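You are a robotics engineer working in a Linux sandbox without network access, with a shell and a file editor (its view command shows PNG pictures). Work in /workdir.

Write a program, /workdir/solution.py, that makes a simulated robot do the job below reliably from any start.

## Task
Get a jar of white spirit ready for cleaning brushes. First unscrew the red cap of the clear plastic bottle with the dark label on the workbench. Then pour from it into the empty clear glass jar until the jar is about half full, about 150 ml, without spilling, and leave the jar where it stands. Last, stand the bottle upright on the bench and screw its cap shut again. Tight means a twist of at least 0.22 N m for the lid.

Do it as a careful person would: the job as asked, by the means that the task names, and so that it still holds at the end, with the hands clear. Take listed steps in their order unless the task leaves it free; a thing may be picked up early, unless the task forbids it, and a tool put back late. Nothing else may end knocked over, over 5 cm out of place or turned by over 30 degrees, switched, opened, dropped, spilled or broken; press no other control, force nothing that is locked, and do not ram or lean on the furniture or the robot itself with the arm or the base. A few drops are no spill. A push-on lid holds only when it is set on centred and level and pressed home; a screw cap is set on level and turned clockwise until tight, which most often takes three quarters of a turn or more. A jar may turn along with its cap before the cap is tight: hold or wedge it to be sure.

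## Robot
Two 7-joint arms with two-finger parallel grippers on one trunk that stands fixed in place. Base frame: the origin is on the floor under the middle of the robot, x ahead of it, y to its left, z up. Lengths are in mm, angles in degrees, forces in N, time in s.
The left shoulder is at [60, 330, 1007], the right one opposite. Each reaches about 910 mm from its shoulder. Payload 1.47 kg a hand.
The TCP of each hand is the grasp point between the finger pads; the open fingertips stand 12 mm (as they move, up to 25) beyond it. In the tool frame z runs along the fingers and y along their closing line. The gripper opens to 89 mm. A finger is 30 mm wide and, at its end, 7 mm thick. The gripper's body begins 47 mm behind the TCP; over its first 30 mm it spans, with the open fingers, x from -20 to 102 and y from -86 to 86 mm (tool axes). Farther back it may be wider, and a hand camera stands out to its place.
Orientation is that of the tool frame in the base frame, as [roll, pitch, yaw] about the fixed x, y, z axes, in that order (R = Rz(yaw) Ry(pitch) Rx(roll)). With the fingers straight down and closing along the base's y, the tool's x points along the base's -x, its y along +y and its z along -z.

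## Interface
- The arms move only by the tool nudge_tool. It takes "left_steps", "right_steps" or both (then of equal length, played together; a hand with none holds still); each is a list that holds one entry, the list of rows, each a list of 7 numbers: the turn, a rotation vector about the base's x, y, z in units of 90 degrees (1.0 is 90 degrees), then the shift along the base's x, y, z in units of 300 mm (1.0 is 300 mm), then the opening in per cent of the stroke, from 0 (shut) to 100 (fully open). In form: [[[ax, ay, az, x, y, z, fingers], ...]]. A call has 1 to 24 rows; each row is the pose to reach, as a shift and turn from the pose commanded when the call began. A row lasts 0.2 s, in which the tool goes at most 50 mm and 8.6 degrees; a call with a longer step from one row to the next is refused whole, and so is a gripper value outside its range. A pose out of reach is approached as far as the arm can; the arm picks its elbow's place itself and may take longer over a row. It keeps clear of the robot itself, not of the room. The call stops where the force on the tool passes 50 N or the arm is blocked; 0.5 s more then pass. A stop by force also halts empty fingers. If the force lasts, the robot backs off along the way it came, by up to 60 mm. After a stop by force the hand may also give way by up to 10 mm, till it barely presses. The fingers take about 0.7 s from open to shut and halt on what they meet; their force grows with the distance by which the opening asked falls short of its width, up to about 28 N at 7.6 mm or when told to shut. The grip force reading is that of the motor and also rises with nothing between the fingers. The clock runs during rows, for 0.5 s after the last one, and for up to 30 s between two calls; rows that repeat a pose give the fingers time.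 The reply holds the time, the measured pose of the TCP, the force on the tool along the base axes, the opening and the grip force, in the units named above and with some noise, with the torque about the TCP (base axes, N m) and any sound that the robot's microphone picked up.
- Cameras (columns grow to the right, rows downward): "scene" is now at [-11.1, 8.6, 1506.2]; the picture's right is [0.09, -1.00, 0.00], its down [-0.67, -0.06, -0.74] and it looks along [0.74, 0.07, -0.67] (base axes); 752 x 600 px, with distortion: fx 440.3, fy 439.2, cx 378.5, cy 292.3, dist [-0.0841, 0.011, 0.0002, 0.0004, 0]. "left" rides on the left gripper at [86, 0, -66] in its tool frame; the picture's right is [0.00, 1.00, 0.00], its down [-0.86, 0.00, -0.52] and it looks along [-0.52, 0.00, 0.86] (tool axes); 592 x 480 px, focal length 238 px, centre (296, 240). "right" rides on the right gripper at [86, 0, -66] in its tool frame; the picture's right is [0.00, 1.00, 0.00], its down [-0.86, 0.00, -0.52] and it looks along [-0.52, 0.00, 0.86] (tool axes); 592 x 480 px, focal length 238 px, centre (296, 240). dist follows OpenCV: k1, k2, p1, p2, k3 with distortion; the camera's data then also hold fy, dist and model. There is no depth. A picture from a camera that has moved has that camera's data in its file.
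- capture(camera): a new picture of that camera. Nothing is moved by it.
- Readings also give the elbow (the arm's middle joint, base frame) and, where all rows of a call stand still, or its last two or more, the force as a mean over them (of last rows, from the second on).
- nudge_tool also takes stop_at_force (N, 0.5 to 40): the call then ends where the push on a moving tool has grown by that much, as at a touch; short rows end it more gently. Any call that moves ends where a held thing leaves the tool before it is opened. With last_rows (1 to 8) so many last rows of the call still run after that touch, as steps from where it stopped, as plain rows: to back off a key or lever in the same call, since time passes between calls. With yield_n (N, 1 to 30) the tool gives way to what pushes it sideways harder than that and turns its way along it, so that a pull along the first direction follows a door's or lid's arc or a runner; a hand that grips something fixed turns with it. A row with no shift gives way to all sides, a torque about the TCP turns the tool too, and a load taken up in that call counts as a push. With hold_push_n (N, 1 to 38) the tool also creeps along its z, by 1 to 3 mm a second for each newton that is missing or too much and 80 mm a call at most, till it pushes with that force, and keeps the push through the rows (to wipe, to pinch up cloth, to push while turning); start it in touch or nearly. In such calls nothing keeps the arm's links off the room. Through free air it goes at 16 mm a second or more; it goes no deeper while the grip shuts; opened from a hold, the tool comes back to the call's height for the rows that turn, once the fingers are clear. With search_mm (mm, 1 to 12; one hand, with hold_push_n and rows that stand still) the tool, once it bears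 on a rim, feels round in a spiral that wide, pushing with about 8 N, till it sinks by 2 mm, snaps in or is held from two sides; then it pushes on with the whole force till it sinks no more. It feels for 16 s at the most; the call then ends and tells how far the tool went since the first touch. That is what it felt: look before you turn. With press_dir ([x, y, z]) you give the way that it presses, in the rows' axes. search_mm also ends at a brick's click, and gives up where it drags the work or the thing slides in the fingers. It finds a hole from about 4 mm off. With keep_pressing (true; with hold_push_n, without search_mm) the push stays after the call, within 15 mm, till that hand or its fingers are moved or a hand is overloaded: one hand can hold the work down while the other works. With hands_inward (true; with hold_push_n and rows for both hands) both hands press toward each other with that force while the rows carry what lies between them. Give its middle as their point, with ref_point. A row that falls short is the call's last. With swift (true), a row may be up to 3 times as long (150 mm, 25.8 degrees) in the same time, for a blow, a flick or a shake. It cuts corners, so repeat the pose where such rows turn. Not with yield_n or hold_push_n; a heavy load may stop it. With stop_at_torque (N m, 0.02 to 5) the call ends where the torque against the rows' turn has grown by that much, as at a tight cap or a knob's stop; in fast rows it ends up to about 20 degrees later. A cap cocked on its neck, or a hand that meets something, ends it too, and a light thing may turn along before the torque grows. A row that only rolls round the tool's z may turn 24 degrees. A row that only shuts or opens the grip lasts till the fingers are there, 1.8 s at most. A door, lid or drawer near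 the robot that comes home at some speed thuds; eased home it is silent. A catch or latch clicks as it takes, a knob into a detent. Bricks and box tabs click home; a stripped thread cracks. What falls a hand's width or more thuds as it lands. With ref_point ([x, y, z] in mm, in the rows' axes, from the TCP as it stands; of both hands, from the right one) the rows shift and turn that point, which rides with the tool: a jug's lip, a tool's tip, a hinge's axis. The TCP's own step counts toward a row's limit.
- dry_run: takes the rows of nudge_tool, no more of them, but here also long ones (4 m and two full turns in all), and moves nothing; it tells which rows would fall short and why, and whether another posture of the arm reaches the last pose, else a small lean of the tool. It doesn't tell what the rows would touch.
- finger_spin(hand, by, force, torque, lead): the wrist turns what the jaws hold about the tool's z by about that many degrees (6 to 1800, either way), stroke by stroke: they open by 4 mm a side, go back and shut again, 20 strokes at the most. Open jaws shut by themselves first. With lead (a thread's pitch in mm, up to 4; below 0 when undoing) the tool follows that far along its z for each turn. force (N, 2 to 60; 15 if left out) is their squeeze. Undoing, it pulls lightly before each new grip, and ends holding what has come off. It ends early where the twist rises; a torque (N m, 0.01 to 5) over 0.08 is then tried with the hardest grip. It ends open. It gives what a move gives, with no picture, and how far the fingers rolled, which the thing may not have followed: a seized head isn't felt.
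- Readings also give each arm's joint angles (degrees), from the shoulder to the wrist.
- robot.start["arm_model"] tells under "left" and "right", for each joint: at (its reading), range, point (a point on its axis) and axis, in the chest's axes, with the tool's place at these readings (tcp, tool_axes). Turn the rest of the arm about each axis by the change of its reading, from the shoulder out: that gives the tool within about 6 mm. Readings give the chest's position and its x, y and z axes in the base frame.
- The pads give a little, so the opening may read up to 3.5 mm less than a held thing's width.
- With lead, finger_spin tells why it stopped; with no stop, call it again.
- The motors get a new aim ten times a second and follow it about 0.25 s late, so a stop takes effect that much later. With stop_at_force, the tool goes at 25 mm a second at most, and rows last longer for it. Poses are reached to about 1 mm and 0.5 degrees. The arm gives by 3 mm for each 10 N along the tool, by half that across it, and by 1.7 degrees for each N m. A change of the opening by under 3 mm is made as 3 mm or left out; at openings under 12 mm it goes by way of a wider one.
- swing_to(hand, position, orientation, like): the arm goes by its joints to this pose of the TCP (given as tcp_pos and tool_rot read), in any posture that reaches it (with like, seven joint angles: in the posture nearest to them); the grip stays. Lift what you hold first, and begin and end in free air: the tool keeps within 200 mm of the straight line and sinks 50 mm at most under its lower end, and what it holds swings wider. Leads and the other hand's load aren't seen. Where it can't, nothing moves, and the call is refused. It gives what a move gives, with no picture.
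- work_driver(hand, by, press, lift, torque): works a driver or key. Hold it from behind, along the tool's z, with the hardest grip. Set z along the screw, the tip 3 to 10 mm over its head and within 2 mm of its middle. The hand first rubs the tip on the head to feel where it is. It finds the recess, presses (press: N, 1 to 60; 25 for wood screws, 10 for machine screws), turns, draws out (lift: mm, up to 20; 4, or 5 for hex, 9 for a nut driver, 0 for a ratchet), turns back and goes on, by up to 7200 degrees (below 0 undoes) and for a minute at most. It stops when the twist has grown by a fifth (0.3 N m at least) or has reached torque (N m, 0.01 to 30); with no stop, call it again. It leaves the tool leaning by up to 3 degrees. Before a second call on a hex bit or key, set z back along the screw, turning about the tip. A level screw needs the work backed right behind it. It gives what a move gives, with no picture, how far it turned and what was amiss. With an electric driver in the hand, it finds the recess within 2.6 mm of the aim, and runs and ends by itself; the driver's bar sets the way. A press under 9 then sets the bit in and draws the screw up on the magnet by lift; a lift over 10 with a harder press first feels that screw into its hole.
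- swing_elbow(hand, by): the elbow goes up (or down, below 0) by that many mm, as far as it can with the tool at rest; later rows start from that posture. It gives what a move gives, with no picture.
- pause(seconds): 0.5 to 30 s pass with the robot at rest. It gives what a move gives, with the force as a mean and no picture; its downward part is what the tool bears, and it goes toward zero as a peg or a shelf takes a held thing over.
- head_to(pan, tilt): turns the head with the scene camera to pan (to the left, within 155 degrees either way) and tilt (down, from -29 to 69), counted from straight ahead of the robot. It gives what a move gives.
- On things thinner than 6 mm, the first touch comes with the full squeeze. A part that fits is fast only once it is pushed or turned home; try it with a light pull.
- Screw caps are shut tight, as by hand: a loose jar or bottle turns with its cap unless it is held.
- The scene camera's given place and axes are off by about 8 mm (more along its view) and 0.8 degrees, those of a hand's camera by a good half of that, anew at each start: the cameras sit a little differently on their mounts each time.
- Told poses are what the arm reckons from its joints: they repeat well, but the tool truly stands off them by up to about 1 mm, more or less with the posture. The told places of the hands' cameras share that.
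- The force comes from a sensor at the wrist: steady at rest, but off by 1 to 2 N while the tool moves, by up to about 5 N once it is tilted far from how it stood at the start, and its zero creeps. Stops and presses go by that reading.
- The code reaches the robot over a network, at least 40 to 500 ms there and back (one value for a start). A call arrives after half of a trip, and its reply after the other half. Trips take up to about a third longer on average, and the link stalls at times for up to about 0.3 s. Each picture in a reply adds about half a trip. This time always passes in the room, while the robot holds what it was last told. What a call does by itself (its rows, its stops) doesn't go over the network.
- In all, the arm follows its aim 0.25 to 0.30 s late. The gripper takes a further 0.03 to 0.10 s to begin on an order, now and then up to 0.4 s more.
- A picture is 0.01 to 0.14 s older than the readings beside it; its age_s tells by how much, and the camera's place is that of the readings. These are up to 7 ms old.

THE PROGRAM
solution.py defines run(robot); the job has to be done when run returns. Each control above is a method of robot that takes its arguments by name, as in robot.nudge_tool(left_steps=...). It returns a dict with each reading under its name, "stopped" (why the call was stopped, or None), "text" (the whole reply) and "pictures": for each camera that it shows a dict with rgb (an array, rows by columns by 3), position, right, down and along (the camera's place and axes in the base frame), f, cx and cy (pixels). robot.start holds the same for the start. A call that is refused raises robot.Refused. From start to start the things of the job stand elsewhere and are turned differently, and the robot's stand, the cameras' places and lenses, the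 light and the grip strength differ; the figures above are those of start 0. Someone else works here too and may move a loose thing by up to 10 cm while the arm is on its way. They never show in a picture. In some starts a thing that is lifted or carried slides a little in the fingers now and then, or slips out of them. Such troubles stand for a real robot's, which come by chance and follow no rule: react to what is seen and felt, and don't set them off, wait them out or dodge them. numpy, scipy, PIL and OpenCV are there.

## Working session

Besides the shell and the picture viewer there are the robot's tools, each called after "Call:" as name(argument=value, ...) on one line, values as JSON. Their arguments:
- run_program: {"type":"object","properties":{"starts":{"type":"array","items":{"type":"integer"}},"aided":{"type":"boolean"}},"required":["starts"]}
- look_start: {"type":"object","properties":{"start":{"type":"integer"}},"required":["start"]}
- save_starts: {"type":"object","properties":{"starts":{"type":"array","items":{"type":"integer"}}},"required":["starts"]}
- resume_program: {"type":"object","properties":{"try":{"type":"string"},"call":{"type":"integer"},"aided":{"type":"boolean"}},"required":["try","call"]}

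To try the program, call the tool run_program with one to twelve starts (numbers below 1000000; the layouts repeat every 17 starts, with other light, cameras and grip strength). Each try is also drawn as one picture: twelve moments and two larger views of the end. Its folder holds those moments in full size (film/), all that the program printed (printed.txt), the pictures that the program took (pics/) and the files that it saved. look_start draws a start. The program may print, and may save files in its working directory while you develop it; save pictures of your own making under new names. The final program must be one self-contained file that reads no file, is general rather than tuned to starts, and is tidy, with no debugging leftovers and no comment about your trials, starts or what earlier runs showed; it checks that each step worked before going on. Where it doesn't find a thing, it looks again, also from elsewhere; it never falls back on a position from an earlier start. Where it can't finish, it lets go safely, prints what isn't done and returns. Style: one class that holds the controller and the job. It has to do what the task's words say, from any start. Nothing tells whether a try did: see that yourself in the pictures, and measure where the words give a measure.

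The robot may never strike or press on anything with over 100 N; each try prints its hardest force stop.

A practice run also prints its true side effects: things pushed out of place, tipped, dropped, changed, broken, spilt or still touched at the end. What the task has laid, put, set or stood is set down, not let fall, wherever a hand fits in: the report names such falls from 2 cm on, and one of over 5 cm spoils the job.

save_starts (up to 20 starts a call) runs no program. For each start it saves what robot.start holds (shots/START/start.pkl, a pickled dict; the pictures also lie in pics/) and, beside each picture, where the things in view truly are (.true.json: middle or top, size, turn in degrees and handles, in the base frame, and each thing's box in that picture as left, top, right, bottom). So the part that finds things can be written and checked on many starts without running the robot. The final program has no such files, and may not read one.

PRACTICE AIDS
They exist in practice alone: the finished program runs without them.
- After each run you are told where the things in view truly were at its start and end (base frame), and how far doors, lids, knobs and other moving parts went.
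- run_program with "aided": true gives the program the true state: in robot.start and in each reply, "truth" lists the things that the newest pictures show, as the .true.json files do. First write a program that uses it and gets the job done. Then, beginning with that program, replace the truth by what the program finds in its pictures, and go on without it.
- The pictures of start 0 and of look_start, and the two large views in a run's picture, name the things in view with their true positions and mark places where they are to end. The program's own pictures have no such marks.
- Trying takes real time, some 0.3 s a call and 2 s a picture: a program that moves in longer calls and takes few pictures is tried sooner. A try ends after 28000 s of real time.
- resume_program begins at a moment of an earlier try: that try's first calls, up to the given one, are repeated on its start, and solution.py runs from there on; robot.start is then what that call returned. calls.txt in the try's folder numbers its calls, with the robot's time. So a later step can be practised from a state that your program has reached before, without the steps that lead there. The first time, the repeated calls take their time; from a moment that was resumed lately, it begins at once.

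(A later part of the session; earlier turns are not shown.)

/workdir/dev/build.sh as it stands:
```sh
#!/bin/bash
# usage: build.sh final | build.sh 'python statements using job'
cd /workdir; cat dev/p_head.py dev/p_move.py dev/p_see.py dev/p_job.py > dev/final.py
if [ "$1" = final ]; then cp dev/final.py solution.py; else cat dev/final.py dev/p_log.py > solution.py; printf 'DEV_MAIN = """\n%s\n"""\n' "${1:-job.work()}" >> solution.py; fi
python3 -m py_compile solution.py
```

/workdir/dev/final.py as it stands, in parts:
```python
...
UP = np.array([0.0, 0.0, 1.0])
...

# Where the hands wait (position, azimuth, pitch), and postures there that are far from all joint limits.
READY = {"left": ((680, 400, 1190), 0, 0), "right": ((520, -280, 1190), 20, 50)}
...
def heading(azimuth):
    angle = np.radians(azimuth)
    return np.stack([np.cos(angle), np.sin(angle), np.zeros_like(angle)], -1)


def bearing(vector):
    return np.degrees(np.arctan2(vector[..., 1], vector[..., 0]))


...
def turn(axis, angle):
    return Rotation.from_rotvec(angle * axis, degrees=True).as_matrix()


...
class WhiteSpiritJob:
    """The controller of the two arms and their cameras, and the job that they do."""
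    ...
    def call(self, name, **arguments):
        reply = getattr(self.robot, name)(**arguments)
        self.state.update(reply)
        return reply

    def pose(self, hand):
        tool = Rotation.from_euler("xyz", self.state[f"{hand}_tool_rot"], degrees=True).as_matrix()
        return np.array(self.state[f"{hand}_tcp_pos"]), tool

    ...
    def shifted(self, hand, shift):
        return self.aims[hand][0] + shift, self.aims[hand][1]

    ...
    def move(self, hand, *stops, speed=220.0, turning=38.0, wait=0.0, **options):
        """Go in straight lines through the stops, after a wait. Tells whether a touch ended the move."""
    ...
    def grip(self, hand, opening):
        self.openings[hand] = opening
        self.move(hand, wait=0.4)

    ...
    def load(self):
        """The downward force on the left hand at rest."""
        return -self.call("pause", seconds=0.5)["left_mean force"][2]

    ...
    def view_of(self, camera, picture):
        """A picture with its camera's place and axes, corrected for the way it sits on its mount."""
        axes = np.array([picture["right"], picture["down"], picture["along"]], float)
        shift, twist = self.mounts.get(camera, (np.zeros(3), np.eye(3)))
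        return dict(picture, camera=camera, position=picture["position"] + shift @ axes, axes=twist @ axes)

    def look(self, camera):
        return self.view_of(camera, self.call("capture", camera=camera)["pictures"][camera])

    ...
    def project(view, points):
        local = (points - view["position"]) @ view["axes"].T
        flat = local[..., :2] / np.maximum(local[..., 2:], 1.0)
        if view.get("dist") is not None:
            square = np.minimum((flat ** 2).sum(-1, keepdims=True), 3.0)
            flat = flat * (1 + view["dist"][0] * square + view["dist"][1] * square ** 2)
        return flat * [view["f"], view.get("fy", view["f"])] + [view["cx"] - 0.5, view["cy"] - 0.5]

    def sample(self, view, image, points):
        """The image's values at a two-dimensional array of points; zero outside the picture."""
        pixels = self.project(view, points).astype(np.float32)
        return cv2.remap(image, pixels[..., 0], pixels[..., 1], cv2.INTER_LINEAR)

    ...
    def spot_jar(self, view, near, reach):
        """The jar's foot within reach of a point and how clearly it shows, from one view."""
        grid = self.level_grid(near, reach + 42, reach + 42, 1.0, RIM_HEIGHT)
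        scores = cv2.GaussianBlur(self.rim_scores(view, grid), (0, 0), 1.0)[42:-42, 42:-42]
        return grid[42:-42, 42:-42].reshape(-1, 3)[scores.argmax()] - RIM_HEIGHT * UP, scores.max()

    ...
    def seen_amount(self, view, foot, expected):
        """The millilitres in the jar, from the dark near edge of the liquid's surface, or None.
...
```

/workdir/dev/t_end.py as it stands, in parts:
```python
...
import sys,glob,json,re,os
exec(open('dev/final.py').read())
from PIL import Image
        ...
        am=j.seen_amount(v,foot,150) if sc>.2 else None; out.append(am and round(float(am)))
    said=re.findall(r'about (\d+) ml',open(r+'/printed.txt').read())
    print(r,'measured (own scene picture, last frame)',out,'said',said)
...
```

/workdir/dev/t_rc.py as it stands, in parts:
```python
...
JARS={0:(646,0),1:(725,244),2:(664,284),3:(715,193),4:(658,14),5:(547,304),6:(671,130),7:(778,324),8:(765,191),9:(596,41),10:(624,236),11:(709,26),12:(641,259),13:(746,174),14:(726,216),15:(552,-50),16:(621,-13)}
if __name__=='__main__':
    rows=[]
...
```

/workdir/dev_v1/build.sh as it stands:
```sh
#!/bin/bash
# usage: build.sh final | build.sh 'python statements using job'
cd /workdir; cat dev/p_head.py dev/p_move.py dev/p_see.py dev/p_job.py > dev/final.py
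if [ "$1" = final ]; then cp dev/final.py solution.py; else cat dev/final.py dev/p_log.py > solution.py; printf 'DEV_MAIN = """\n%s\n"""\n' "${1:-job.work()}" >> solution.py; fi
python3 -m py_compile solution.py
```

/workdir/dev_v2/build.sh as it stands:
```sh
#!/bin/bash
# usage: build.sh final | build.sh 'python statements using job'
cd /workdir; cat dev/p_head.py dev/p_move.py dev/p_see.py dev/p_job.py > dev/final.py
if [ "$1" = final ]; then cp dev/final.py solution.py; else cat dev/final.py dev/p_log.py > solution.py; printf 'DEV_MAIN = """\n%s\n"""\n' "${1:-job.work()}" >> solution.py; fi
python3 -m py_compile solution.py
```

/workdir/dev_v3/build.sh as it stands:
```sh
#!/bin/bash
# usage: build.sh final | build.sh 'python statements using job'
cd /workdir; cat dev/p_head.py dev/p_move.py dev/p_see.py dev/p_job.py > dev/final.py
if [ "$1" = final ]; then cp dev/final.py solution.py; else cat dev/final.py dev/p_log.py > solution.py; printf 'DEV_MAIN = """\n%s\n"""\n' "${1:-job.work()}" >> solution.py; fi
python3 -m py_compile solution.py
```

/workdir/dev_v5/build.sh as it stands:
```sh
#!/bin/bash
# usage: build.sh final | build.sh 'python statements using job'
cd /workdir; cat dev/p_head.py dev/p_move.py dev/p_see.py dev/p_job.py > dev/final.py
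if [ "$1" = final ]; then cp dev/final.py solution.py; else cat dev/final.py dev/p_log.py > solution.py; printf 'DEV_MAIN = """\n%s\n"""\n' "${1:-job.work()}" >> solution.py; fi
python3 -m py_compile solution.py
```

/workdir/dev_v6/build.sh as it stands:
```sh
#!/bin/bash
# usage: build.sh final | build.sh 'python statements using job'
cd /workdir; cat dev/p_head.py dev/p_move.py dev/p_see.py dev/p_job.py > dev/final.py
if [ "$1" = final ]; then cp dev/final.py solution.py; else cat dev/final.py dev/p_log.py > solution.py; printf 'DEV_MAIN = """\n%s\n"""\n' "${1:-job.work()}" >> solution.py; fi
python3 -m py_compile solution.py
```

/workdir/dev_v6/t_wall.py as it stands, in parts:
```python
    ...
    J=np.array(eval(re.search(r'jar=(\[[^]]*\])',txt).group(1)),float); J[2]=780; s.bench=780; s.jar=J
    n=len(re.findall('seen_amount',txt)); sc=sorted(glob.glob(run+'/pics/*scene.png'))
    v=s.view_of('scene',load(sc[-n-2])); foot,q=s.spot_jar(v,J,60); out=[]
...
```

View /tmp/a.png

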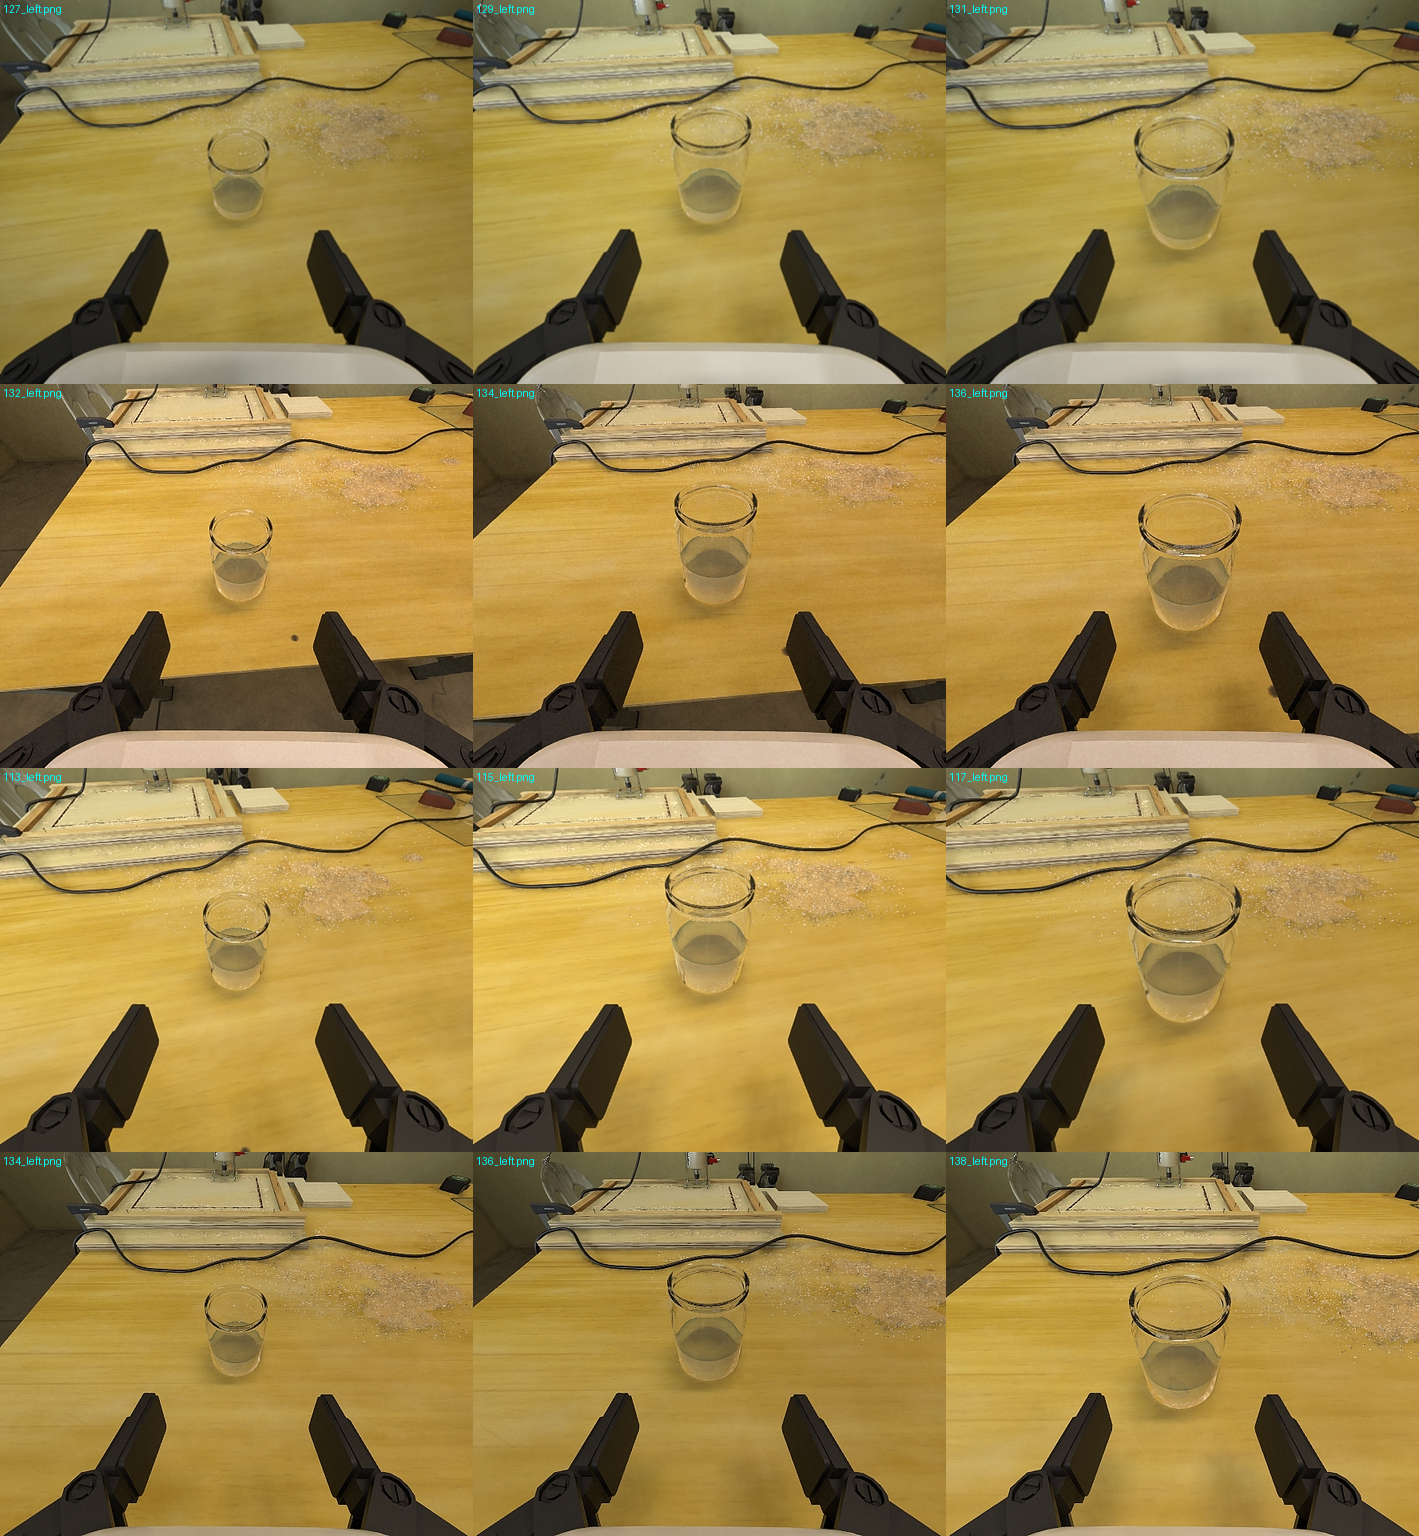

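```bash
cd /workdir && cat > dev/t_close2.py <<'EOF'
import sys,glob,json,re,os
exec(open('dev/final.py').read())
from PIL import Image
JARS={0:(646,0),1:(725,244),2:(664,284),3:(715,193),4:(658,14),5:(547,304),6:(671,130),7:(778,324),8:(765,191),9:(596,41),10:(624,236),11:(709,26),12:(641,259),13:(746,174),14:(726,216),15:(552,-50),16:(621,-13)}
def job_of(r):
    j=WhiteSpiritJob.__new__(WhiteSpiritJob); j.bench=780.; m=re.search(r'MOUNTS (\{.*\})',open(r+'/printed.txt').read())
    j.mounts={k:(np.array(a),np.array(b)) for k,(a,b) in eval(m.group(1)).items()}; return j
def view(j,f):
    pic=json.load(open(f[:-3]+'json')); pic['rgb']=np.array(Image.open(f).convert('RGB')); return j.view_of(f[:-4].split('_')[-1],pic)
if __name__=='__main__':
  rows=[]
  for n in (201,206,212,24,220,23):
    r=f'runs/029_start{n}'; j=job_of(r); T=np.r_[JARS[n%17],780.]; col=[]
    for f in sorted(glob.glob(r+'/pics/*left.png'))[-2:]:
        v=view(j,f); b=bearing(v['position']-T); z=np.arange(118,-8,-.25); a=np.arange(-60,60,.6)
        P=T+34.5*heading(b+a)[None]+z[:,None,None]*UP; u=j.sample(v,v['rgb'],P).astype(float); u=np.clip((u-u.mean((0,1)))*2.2+150,0,255).astype(np.uint8).copy()
        for h in range(0,120,10): y=int((118-h)*4); cv2.line(u,(0,y),(8,y),(255,0,0)); cv2.putText(u,str(h),(10,y+4),0,.35,(255,0,0))
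        cv2.putText(u,str(n),(150,14),0,.5,(0,0,255),2); col.append(u)
        print(n,'amount at true foot',round(float(j.seen_amount(v,T,150)),1),'rim fit',(j.spot_jar(v,T,20)[0]-T)@np.array([heading(b),heading(b+90)]).T)
    rows.append(np.vstack(col))
  Image.fromarray(np.hstack(rows)).save('/tmp/a.png')
EOF
python3 dev/t_close2.py
```

```text
201 amount at true foot 74.6 rim fit [-5.25345711  1.18371804]
201 amount at true foot 71.7 rim fit [-2.13477591  0.66538096]
206 amount at true foot 168.3 rim fit [-4.23405902  2.65946314]
206 amount at true foot 167.7 rim fit [-3.24143212  2.73735599]
212 amount at true foot 155.3 rim fit [-0.76845029 -1.18721698]
212 amount at true foot 146.7 rim fit [ 0.21559083 -0.97648379]
24 amount at true foot 133.6 rim fit [-4.99250809 -1.03675597]
24 amount at true foot 130.3 rim fit [-1.0005729  -0.99942677]
220 amount at true foot 165.9 rim fit [-1.53552872  2.57723719]
220 amount at true foot 168.5 rim fit [-2.02934303  3.44699389]
23 amount at true foot 168.0 rim fit [-7.90812723 -1.5689244 ]
23 amount at true foot 169.2 rim fit [-5.70413664 -1.86086678]
```

View /tmp/a.png

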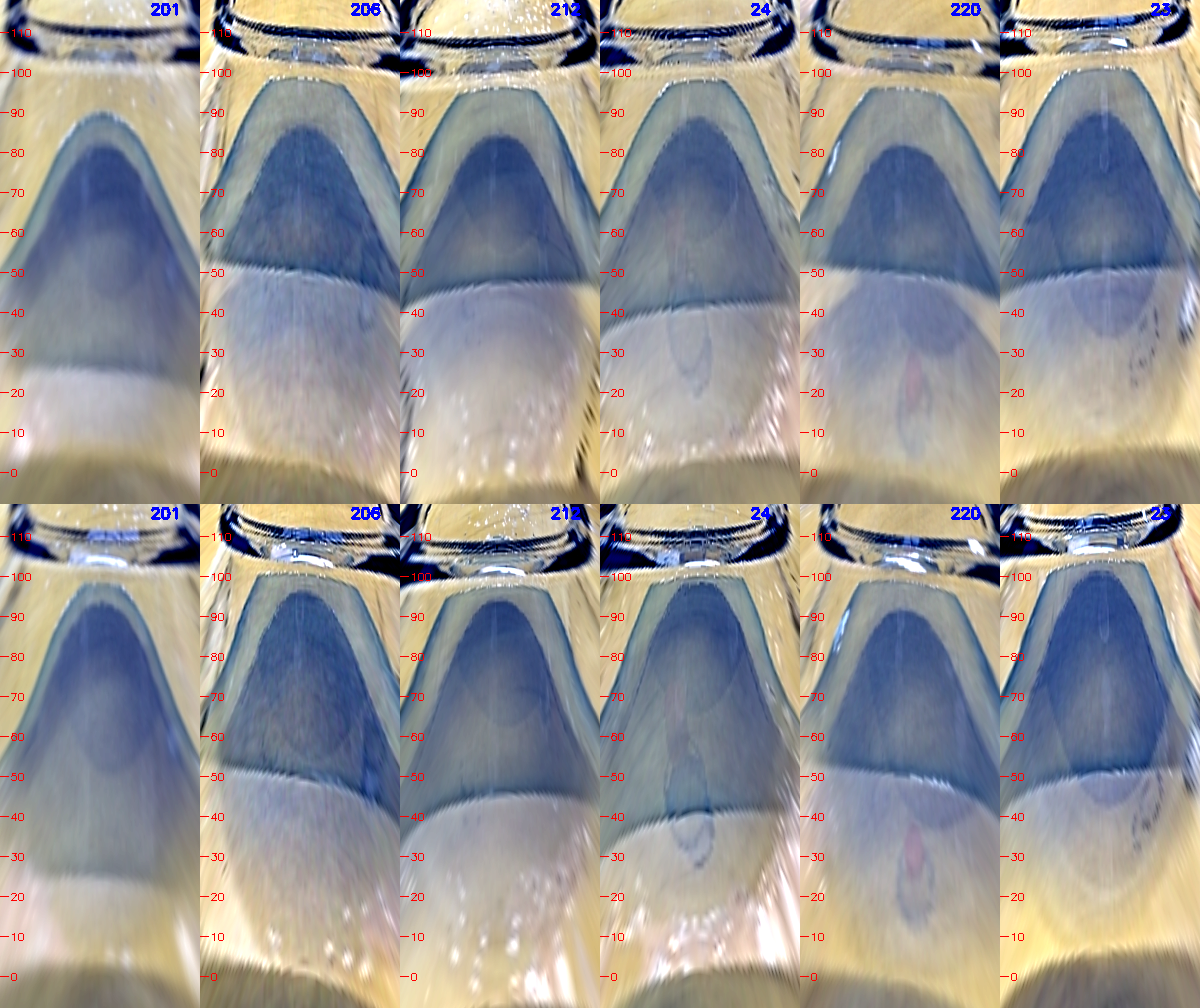

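```bash
cd /workdir && awk '/WEIGH zero0/ && !f {f=1} f' runs/029_start201/printed.txt | grep -v "dry_run" | cut -c1-150 | sed -n '1,105p'
```

```text
WEIGH zero0 115.1 1.48
#47 [5s] t=117.2 nudge_tool left p=[574.8, -303.7, 912.5] F=[-0.78, 0.77, 1.44] w=74.5/34.4 q=[80, 92, -72, 73, 15, -46, 64]
#48 [5s] t=119.5 nudge_tool left p=[575.1, -303.1, 947.1] F=[-0.1, 1.0, -2.2] w=74.5/34.4 q=[81, 87, -72, 76, 10, -47, 66]
#49 [2s] t=119.5 capture left TRUE bottle=[571, -299, 936]/0 sh jar=[726, 216, 834]/0 lid=[600, -480, 1071]/0
    find_mouth (True, array([110.3,   1.2,  -5.7]))
#50 [14s] t=125.9 nudge_tool left p=[575.7, -303.6, 1060.2] F=[-0.3, 0.8, -2.5] w=74.5/34.4 q=[82, 72, -73, 78, -7, -44, 71]
#51 [3s] t=125.9 capture left TRUE bottle=[571, -300, 1049]/0 sh jar=[726, 216, 834]/0 lid=[600, -480, 1071]/0
    find_mouth (True, array([110. ,   1.8,  -6.3]))
#52 [5s] t=128.5 pause left p=[575.6, -303.6, 1060.1] F=[-0.26, 0.84, -2.48] w=74.5/34.4 q=[82, 72, -73, 78, -7, -44, 71]
    lift_bottle (493, 82.8)
#53 [12s] t=134.4 pause left p=[575.6, -303.6, 1060.1] F=[-0.26, 0.83, -2.47] w=74.5/34.4 q=[82, 72, -73, 78, -7, -44, 71]
WEIGH full 134.4 -2.47
#54 [3s] t=134.4 capture left TRUE bottle=[571, -300, 1049]/0 sh jar=[726, 216, 834]/0 lid=[600, -480, 1071]/0
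    find_mouth (True, array([110. ,   1.6,  -6.2]))
    plan_pour (np.float64(1.7227389836712206), 22)
#56 [15s] t=141.3 nudge_tool left p=[728.5, 360.3, 1060.3] F=[0.9, 1.6, -2.9] w=74.5/34.4 q=[31, 69, -79, 103, -18, -88, 75]
#57 [3s] t=141.3 capture scene TRUE bottle=[723, 362, 1050]/0 sh jar=[726, 216, 834]/0 lid=[600, -480, 1071]/0
    track_jar (array([726. , 214. , 781.9]), array([727. , 215. , 781.9]))
#58 [3s] t=141.3 capture left TRUE bottle=[723, 362, 1050]/0 sh jar=[726, 216, 834]/0 lid=[600, -480, 1071]/0
    find_mouth (True, array([110.9,   0.8,  -5.4]))
#59 [10s] t=146.2 nudge_tool left p=[728.6, 344.4, 962.7] F=[0.6, 1.4, -2.6] w=74.5/34.4 q=[38, 86, -89, 107, -17, -84, 51]
#60 [4s] t=146.2 capture scene TRUE bottle=[723, 352, 956]/40 sh jar=[726, 216, 834]/0 lid=[600, -480, 1071]/0
    track_jar (array([726. , 214. , 781.9]), array([727. , 215. , 781.9]))
#61 [3s] t=146.2 capture left TRUE bottle=[723, 352, 956]/40 sh jar=[726, 216, 834]/0 lid=[600, -480, 1071]/0
    find_mouth (True, array([110.6,   0.1,  -5.9]))
#62 [21s] t=151.4 nudge_tool left p=[728.6, 335.9, 904.9] F=[1.7, 1.3, -3.5] w=74.5/34.4 q=[49, 96, -95, 113, -22, -71, 26]
#63 [11s] t=151.4 capture left TRUE bottle=[723, 346, 905]/80 sh jar=[726, 216, 834]/0 lid=[600, -480, 1071]/0
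    find_mouth (True, array([110.2,  -1.4,  -3.8]))
#64 [27s] t=151.4 capture scene TRUE bottle=[723, 346, 905]/81 sh jar=[726, 216, 834]/0 lid=[600, -480, 1071]/0
    track_jar (array([727. , 214. , 781.9]), array([727. , 215. , 781.9]))
    shows_wall True
    watch_jar ('scene', array([727. , 214. , 781.9]))
#65 [52s] t=153.9 nudge_tool left p=[726.2, 335.3, 905.2] F=[1.1, 1.9, -3.8] w=74.5/34.4 q=[49, 97, -95, 114, -22, -71, 25]
#66 [36s] t=155.3 pause left p=[726.3, 335.4, 905.4] F=[1.28, 1.68, -3.73] w=74.5/34.4 q=[49, 97, -95, 114, -22, -71, 25]
#67 [20s] t=156.4 nudge_tool left p=[726.6, 335.4, 906.7] F=[1.4, 1.4, -3.3] w=74.5/34.4 q=[49, 97, -96, 114, -22, -71, 25]
#68 [19s] t=156.4 capture scene TRUE bottle=[721, 345, 907]/82 sh jar=[726, 216, 834]/0 lid=[600, -480, 1071]/0
    seen_amount (None, 'tilt', 82.8)
#69 [30s] t=158.4 nudge_tool left p=[725.8, 335.8, 908.5] F=[1.5, 2.1, -3.7] w=74.5/34.4 q=[50, 97, -96, 114, -23, -71, 24]
#70 [16s] t=158.4 capture scene TRUE bottle=[720, 345, 909]/84 sh jar=[726, 216, 834]/0 lid=[600, -480, 1071]/0
    seen_amount (None, 'tilt', 83.6)
#71 [19s] t=160.2 nudge_tool left p=[726.2, 335.8, 908.7] F=[1.5, 2.0, -3.1] w=74.5/34.4 q=[50, 97, -96, 114, -23, -71, 24]
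#72 [15s] t=160.2 capture scene TRUE bottle=[720, 346, 909]/84 sh jar=[726, 216, 834]/0 lid=[600, -480, 1071]/0
    seen_amount (None, 'tilt', 84.3)
#73 [18s] t=161.9 nudge_tool left p=[726.5, 335.6, 910.1] F=[1.5, 1.9, -3.4] w=74.5/34.4 q=[50, 97, -97, 114, -24, -70, 24]
#74 [17s] t=161.9 capture scene TRUE bottle=[721, 345, 911]/85 sh jar=[726, 216, 834]/0 lid=[600, -480, 1071]/0
    seen_amount (None, 'tilt', 84.9)
#75 [35s] t=163.8 nudge_tool left p=[725.7, 336.4, 910.6] F=[1.1, 2.0, -3.6] w=74.5/34.4 q=[50, 97, -97, 114, -24, -70, 24]
#76 [16s] t=163.8 capture scene TRUE bottle=[720, 346, 911]/85 sh jar=[726, 216, 834]/0 lid=[600, -480, 1071]/0
    seen_amount (None, 'tilt', 85.3)
#77 [38s] t=165.5 nudge_tool left p=[726.1, 336.0, 911.7] F=[1.6, 1.2, -3.9] w=74.5/34.4 q=[50, 97, -97, 114, -24, -70, 24]
#78 [18s] t=165.5 capture scene TRUE bottle=[721, 346, 913]/86 sh jar=[726, 216, 834]/0 lid=[600, -480, 1071]/0
    seen_amount (None, 'tilt', 85.9)
#79 [43s] t=167.3 nudge_tool left p=[726.4, 336.0, 912.0] F=[1.4, 1.4, -4.0] w=74.5/34.4 q=[50, 97, -97, 114, -24, -70, 23]
#80 [21s] t=167.3 capture scene TRUE bottle=[721, 346, 913]/86 sh jar=[726, 216, 834]/0 lid=[600, -480, 1071]/0
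    seen_amount (None, 'tilt', 86.4)
#81 [40s] t=169.2 nudge_tool left p=[726.6, 336.0, 912.5] F=[1.7, 1.6, -3.8] w=74.5/34.4 q=[50, 97, -97, 114, -24, -70, 23]
#82 [19s] t=169.2 capture scene TRUE bottle=[720, 346, 914]/86 sh jar=[726, 216, 834]/0 lid=[600, -480, 1071]/0
    seen_amount (None, 'tilt', 86.8)
#83 [50s] t=171.1 nudge_tool left p=[726.3, 336.2, 913.5] F=[1.5, 1.9, -3.6] w=73.9/34.4 q=[50, 97, -98, 114, -24, -70, 23]
#84 [22s] t=171.1 capture scene TRUE bottle=[721, 346, 914]/87 sh jar=[726, 216, 834]/0 lid=[600, -480, 1071]/0
    seen_amount (None, 'tilt', 87.1)
#85 [46s] t=173.0 nudge_tool left p=[726.2, 336.0, 913.2] F=[1.4, 2.0, -3.6] w=73.9/34.4 q=[50, 97, -98, 114, -24, -70, 23]
#86 [22s] t=173.0 capture scene TRUE bottle=[721, 346, 914]/87 sh jar=[726, 216, 834]/0 lid=[600, -480, 1071]/0
    seen_amount (None, 'tilt', 87.3)
#87 [30s] t=174.7 nudge_tool left p=[726.4, 335.9, 913.6] F=[1.5, 1.6, -3.0] w=73.9/34.4 q=[50, 97, -98, 114, -24, -70, 23]
#88 [13s] t=174.7 capture scene TRUE bottle=[721, 346, 915]/87 sh jar=[726, 216, 834]/0 lid=[600, -480, 1071]/0
    seen_amount (None, 'tilt', 87.5)
#89 [32s] t=176.5 nudge_tool left p=[726.4, 336.0, 913.6] F=[1.2, 1.8, -2.7] w=73.9/34.4 q=[50, 97, -98, 114, -24, -70, 23]
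#90 [12s] t=176.5 capture scene TRUE bottle=[721, 346, 915]/87 sh jar=[726, 216, 834]/0 lid=[600, -480, 1071]/0
    seen_amount (None, 'tilt', 87.5)
#91 [25s] t=178.2 nudge_tool left p=[726.4, 336.0, 913.6] F=[1.1, 1.6, -2.9] w=73.9/34.4 q=[50, 97, -98, 114, -24, -70, 23]
#92 [11s] t=178.2 capture scene TRUE bottle=[721, 346, 915]/87 sh jar=[726, 216, 834]/0 lid=[600, -480, 1071]/0
    seen_amount (None, 'tilt', 87.6)
#93 [42s] t=180.4 nudge_tool left p=[726.0, 334.2, 897.4] F=[1.3, 1.7, -3.0] w=73.9/34.4 q=[48, 95, -92, 114, -20, -73, 27]
#94 [27s] t=182.3 pause left p=[726.4, 334.0, 898.1] F=[1.33, 1.69, -2.77] w=73.9/34.4 q=[48, 95, -92, 114, -20, -73, 27]
#95 [4s] t=182.3 capture scene TRUE bottle=[720, 344, 897]/75 sh jar=[726, 216, 834]/0 lid=[600, -480, 1071]/0
    seen_amount (None, 'tilt', 75.6)
    fill (148.1, np.float64(87.64266660919))
#96 [14s] t=187.2 nudge_tool left p=[725.2, 360.4, 1060.6] F=[1.1, 1.6, -2.5] w=73.9/34.4 q=[30, 63, -73, 104, -22, -86, 68]
#97 [4s] t=187.2 capture scene TRUE bottle=[720, 361, 1050]/0 sh jar=[726, 216, 834]/0 lid=[600, -480, 1071]/0
    track_jar (array([726. , 214. , 781.9]), array([727. , 215. , 781.9]))
#98 [17s] t=193.0 nudge_tool left p=[575.8, -301.7, 1066.5] F=[0.0, 1.1, -1.9] w=73.9/34.4 q=[80, 67, -65, 79, -8, -43, 64]
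#99 [3s] t=193.0 capture left TRUE bottle=[572, -298, 1055]/1 sh jar=[726, 216, 834]/0 lid=[600, -480, 1071]/0
    find_mouth (True, array([110.2,   1.2,  -6.6]))
#100 [9s] t=197.0 nudge_tool left p=[572.3, -303.7, 953.9] F=[-0.4, 1.0, -1.3] w=73.9/34.4 q=[80, 82, -64, 76, 8, -48, 58]
#101 [12s] t=203.0 pause left p=[572.5, -303.7, 953.5] F=[-0.36, 0.87, -1.32] w=73.9/34.4 q=[80, 82, -64, 76, 8, -48, 58]
WEIGH after 203.0 -1.32
#102 [13s] t=207.5 nudge_tool left p=[572.2, -303.9, 912.6] F=[-0.5, 1.0, 0.0] w=73.9/34.4 q=[78, 87, -62, 73, 14, -48, 54] STOP: stopped in row 18 (l
#103 [4s] t=209.1 nudge_tool left p=[572.3, -303.8, 912.6] F=[-0.35, 0.65, 1.18] w=88.7/34.4 q=[78, 87, -62, 73, 14, -48, 54]
#104 [11s] t=214.9 pause left p=[572.2, -303.8, 912.6] F=[-0.35, 0.64, 1.66] w=88.7/34.4 q=[78, 87, -62, 73, 14, -48, 54]
WEIGH zero1 214.9 1.66
#105 [4s] t=216.3 nudge_tool left p=[572.2, -303.8, 912.6] F=[-0.33, 0.6, 1.66] w=88.7/34.4 q=[78, 87, -62, 73, 14, -48, 54]
#106 [3s] t=217.8 nudge_tool left p=[525.5, -244.9, 911.2] F=[-0.4, 0.5, 1.1] w=88.7/34.4 q=[89, 81, -61, 98, 12, -61, 56]
#107 [12s] t=223.2 nudge_tool left p=[680.0, 400.5, 1189.8] F=[2.4, 1.9, -0.3] w=88.7/34.4 q=[56, 34, -89, 122, -33, -58, 58]
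#108 [2s] t=223.2 capture scene TRUE bottle=[568, -300, 901]/0 sh jar=[726, 216, 834]/0 lid=[600, -480, 1071]/0
#109 [5s] t=226.0 nudge_tool left p=[598.7, 238.0, 1062.0] F=[0.9, 1.4, 0.0] w=88.7/34.4 q=[95, 35, -110, 138, -59, -43, 73]
#110 [6s] t=228.6 nudge_tool left p=[599.2, 238.2, 921.9] F=[1.1, 1.6, 0.6] w=88.7/34.4 q=[73, 51, -78, 146, -27, -62, 59]
#111 [2s] t=228.6 capture left TRUE bottle=[568, -300, 901]/0 sh jar=[726, 216, 834]/0 lid=[600, -480, 1071]/0
#112 [4s] t=230.8 nudge_tool left p=[619.5, 233.7, 866.8] F=[0.8, 1.4, -0.2] w=88.7/34.4 q=[65, 64, -65, 140, -10, -70, 58]
#113 [2s] t=230.8 capture left TRUE bottle=[568, -300, 901]/0 sh jar=[726, 216, 834]/0 lid=[600, -480, 1071]/0
#114 [3s] t=232.8 nudge_tool left p=[653.2, 228.1, 856.7] F=[0.7, 1.3, 0.2] w=88.7/34.4 q=[61, 66, -62, 133, -9, -67, 59]
#115 [2s] t=232.8 capture left TRUE bottle=[568, -300, 901]/0 sh jar=[726, 216, 834]/0 lid=[600, -480, 1071]/0
MOUNTS {'left': ([-0.06, 1.0, -4.44], [[0.99998, -0.00588, 0.0029], [0.00584, 0.99988, 0.01411], [-0.00299, -0.01409, 0.9999]]), 'right': ([1.17, -2.3
real end 20:11:21                                                                                                                                     
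```

```bash
cd /workdir && cat > /tmp/c.py <<'EOF'
import sys; sys.path.insert(0,'dev')
from t_close2 import *
r='runs/029_start201'; j=job_of(r); T=np.r_[726,216,780.]; tiles=[]
for f in sorted(glob.glob(r+'/pics/*scene.png'))[-18:]:
    v=view(j,f); c=j.project(v,T+65*UP).astype(int); t=cv2.resize(v['rgb'][c[1]-42:c[1]+42,c[0]-42:c[0]+28],None,fx=3.5,fy=3.5,interpolation=cv2.INTER_CUBIC)
    cv2.putText(t,f[-13:-10],(4,18),0,.55,(255,255,255),2); tiles.append(t)
Image.fromarray(np.vstack([np.hstack(tiles[k:k+6]) for k in range(0,len(tiles),6)])).save('/tmp/a.png')
EOF
python3 /tmp/c.py
```

```text
(no output)
```

View /tmp/a.png

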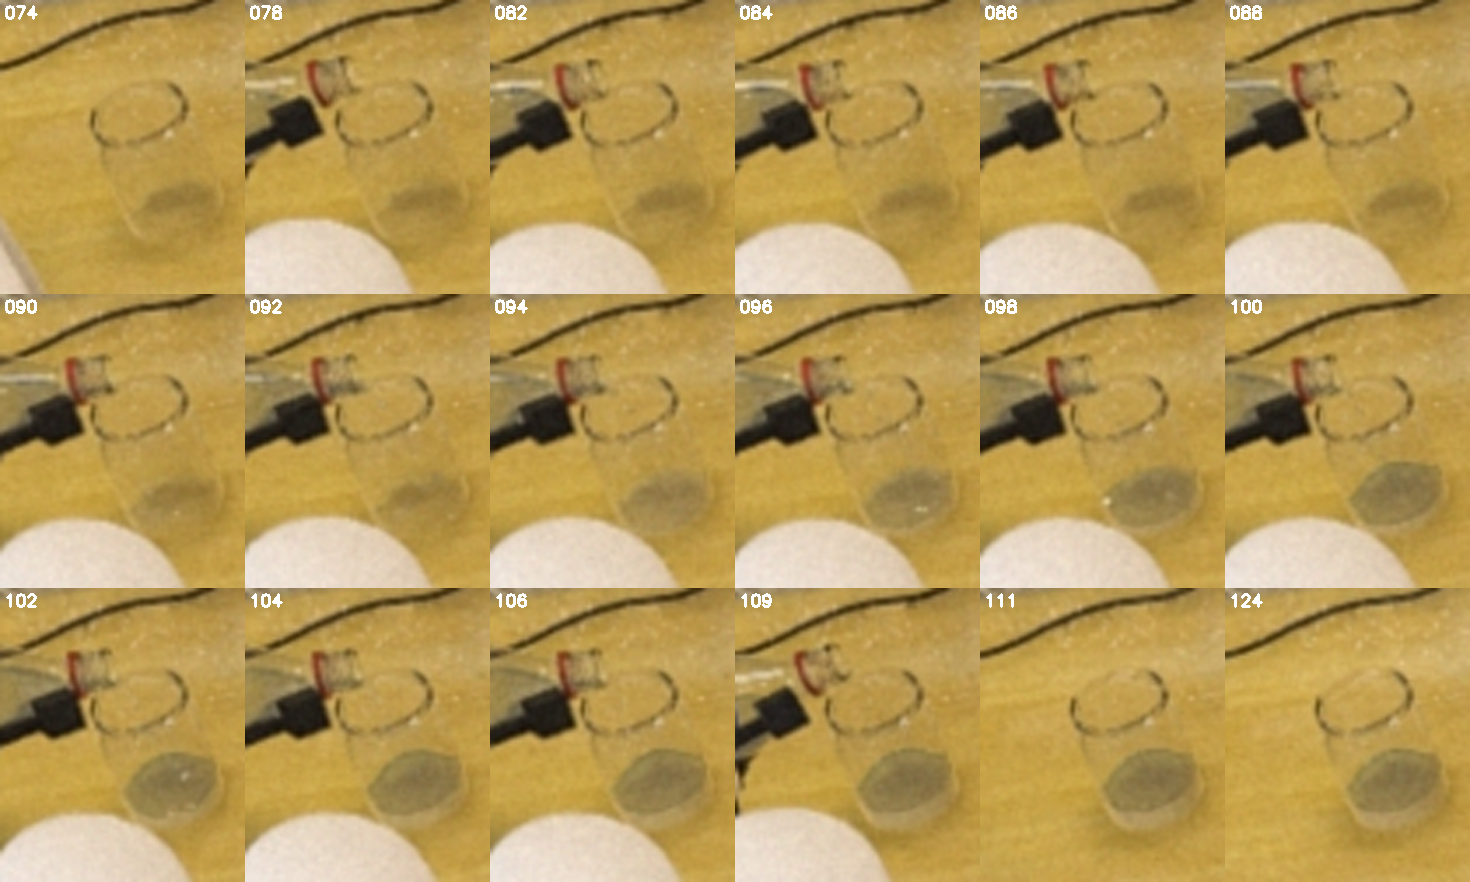

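```bash
cd /workdir && cat > dev/dump.txt <<'EOF'
p, R = job.pose("left"); az = bearing(R[:, 2])
job.move("left", (p + 78 * heading(az), R), speed=60); z0 = job.call("pause", seconds=3)["left_mean force"][2]; job.grip("left", 0.)
job.move("left", job.shifted("left", 150 * UP), speed=60); job.move("left", job.shifted("left", -20 * UP), speed=60); f0 = job.call("pause", seconds=3)["left_mean force"][2]
p, R = job.aims["left"]
job.move("left", (p, turn(heading(az), 65) @ R), (p, turn(heading(az), 130) @ R)); job.call("pause", seconds=6); job.look("scene")
job.move("left", (p, turn(heading(az), 65) @ R), (p, R)); job.move("left", job.shifted("left", 20 * UP), (p, R), speed=60); f1 = job.call("pause", seconds=3)["left_mean force"][2]
job.look("left"); print("DUMP", z0, f0, f1)
EOF
dev/build.sh "$(cat dev/dump.txt)"; tail -2 runs/029_start206/calls.txt | cut -c1-200
```

```text
116 214.9 s nudge_tool
117 215.2 s capture
```

Call:
resume_program(try="029_start206", call=116, aided=true)

```text
start 206: the program ran to its end; ended at 253 s after 13 calls; force stops 0; side effects: spilled 155 ml or g; jar was pushed out of place; jar is still touched; white spirit/cap is still touched; something was spilt; picture: runs/030_start206/film.png
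truly, at the start (base frame, mm): white spirit bottle middle [701.0, -103.0, 901.0], turned 5.0 degrees; brush jar middle [664.0, 284.0, 834.0], turned -129.0 degrees; lid middle [701.0, -103.0, 1015.0], turned 5.0 degrees
truly, at the end (base frame, mm): white spirit bottle middle [620.0, -124.0, 901.0], turned 6.0 degrees; brush jar middle [664.0, 286.0, 964.0], turned -129.0 degrees; lid middle [650.0, -299.0, 1070.0], turned 171.0 degrees; pencil middle [750.0, -620.0, 784.0], turned -78.0 degrees
] t=230.7 pause left p=[666.8, 285.6, 985.4] F=[1.08, -1.13, -3.06] w=72.8/34.4 q=[39, 20, -41, 138, -12, -45, 20]
#7 [71s] t=235.1 nudge_tool left p=[666.5, 285.2, 985.6] F=[1.8, -0.9, -1.7] w=72.8/34.4 q=[76, 96, -76, 133, 36, -51, -57]
#8 [35s] t=241.9 pause left p=[666.5, 285.3, 985.4] F=[1.74, -0.85, -1.79] w=72.8/34.4 q=[76, 96, -76, 133, 36, -51, -57]
#9 [12s] t=241.9 capture scene TRUE bottle=[620, -124, 901]/0 sh jar=[666, 302, 1000]/130 lid=[650, -299, 1070]/1
#10 [17s] t=246.9 nudge_tool left p=[666.3, 284.9, 985.9] F=[1.4, -0.9, -2.1] w=72.8/34.4 q=[38, 20, -40, 138, -12, -45, 19]
#11 [6s] t=248.6 nudge_tool left p=[666.3, 285.6, 985.3] F=[1.4, -1.0, -1.8] w=72.8/34.4 q=[38, 20, -40, 138, -12, -45, 19]
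#12 [11s] t=252.3 pause left p=[666.3, 285.6, 985.1] F=[1.37, -0.96, -1.68] w=72.8/34.4 q=[38, 20, -40, 138, -12, -45, 19]
#13 [12s] t=252.3 capture left TRUE bottle=[620, -124, 901]/0 sh jar=[664, 286, 964]/0 lid=[650, -299, 1070]/1
DUMP -0.27 -3.06 -1.68
real end 20:46:53
```

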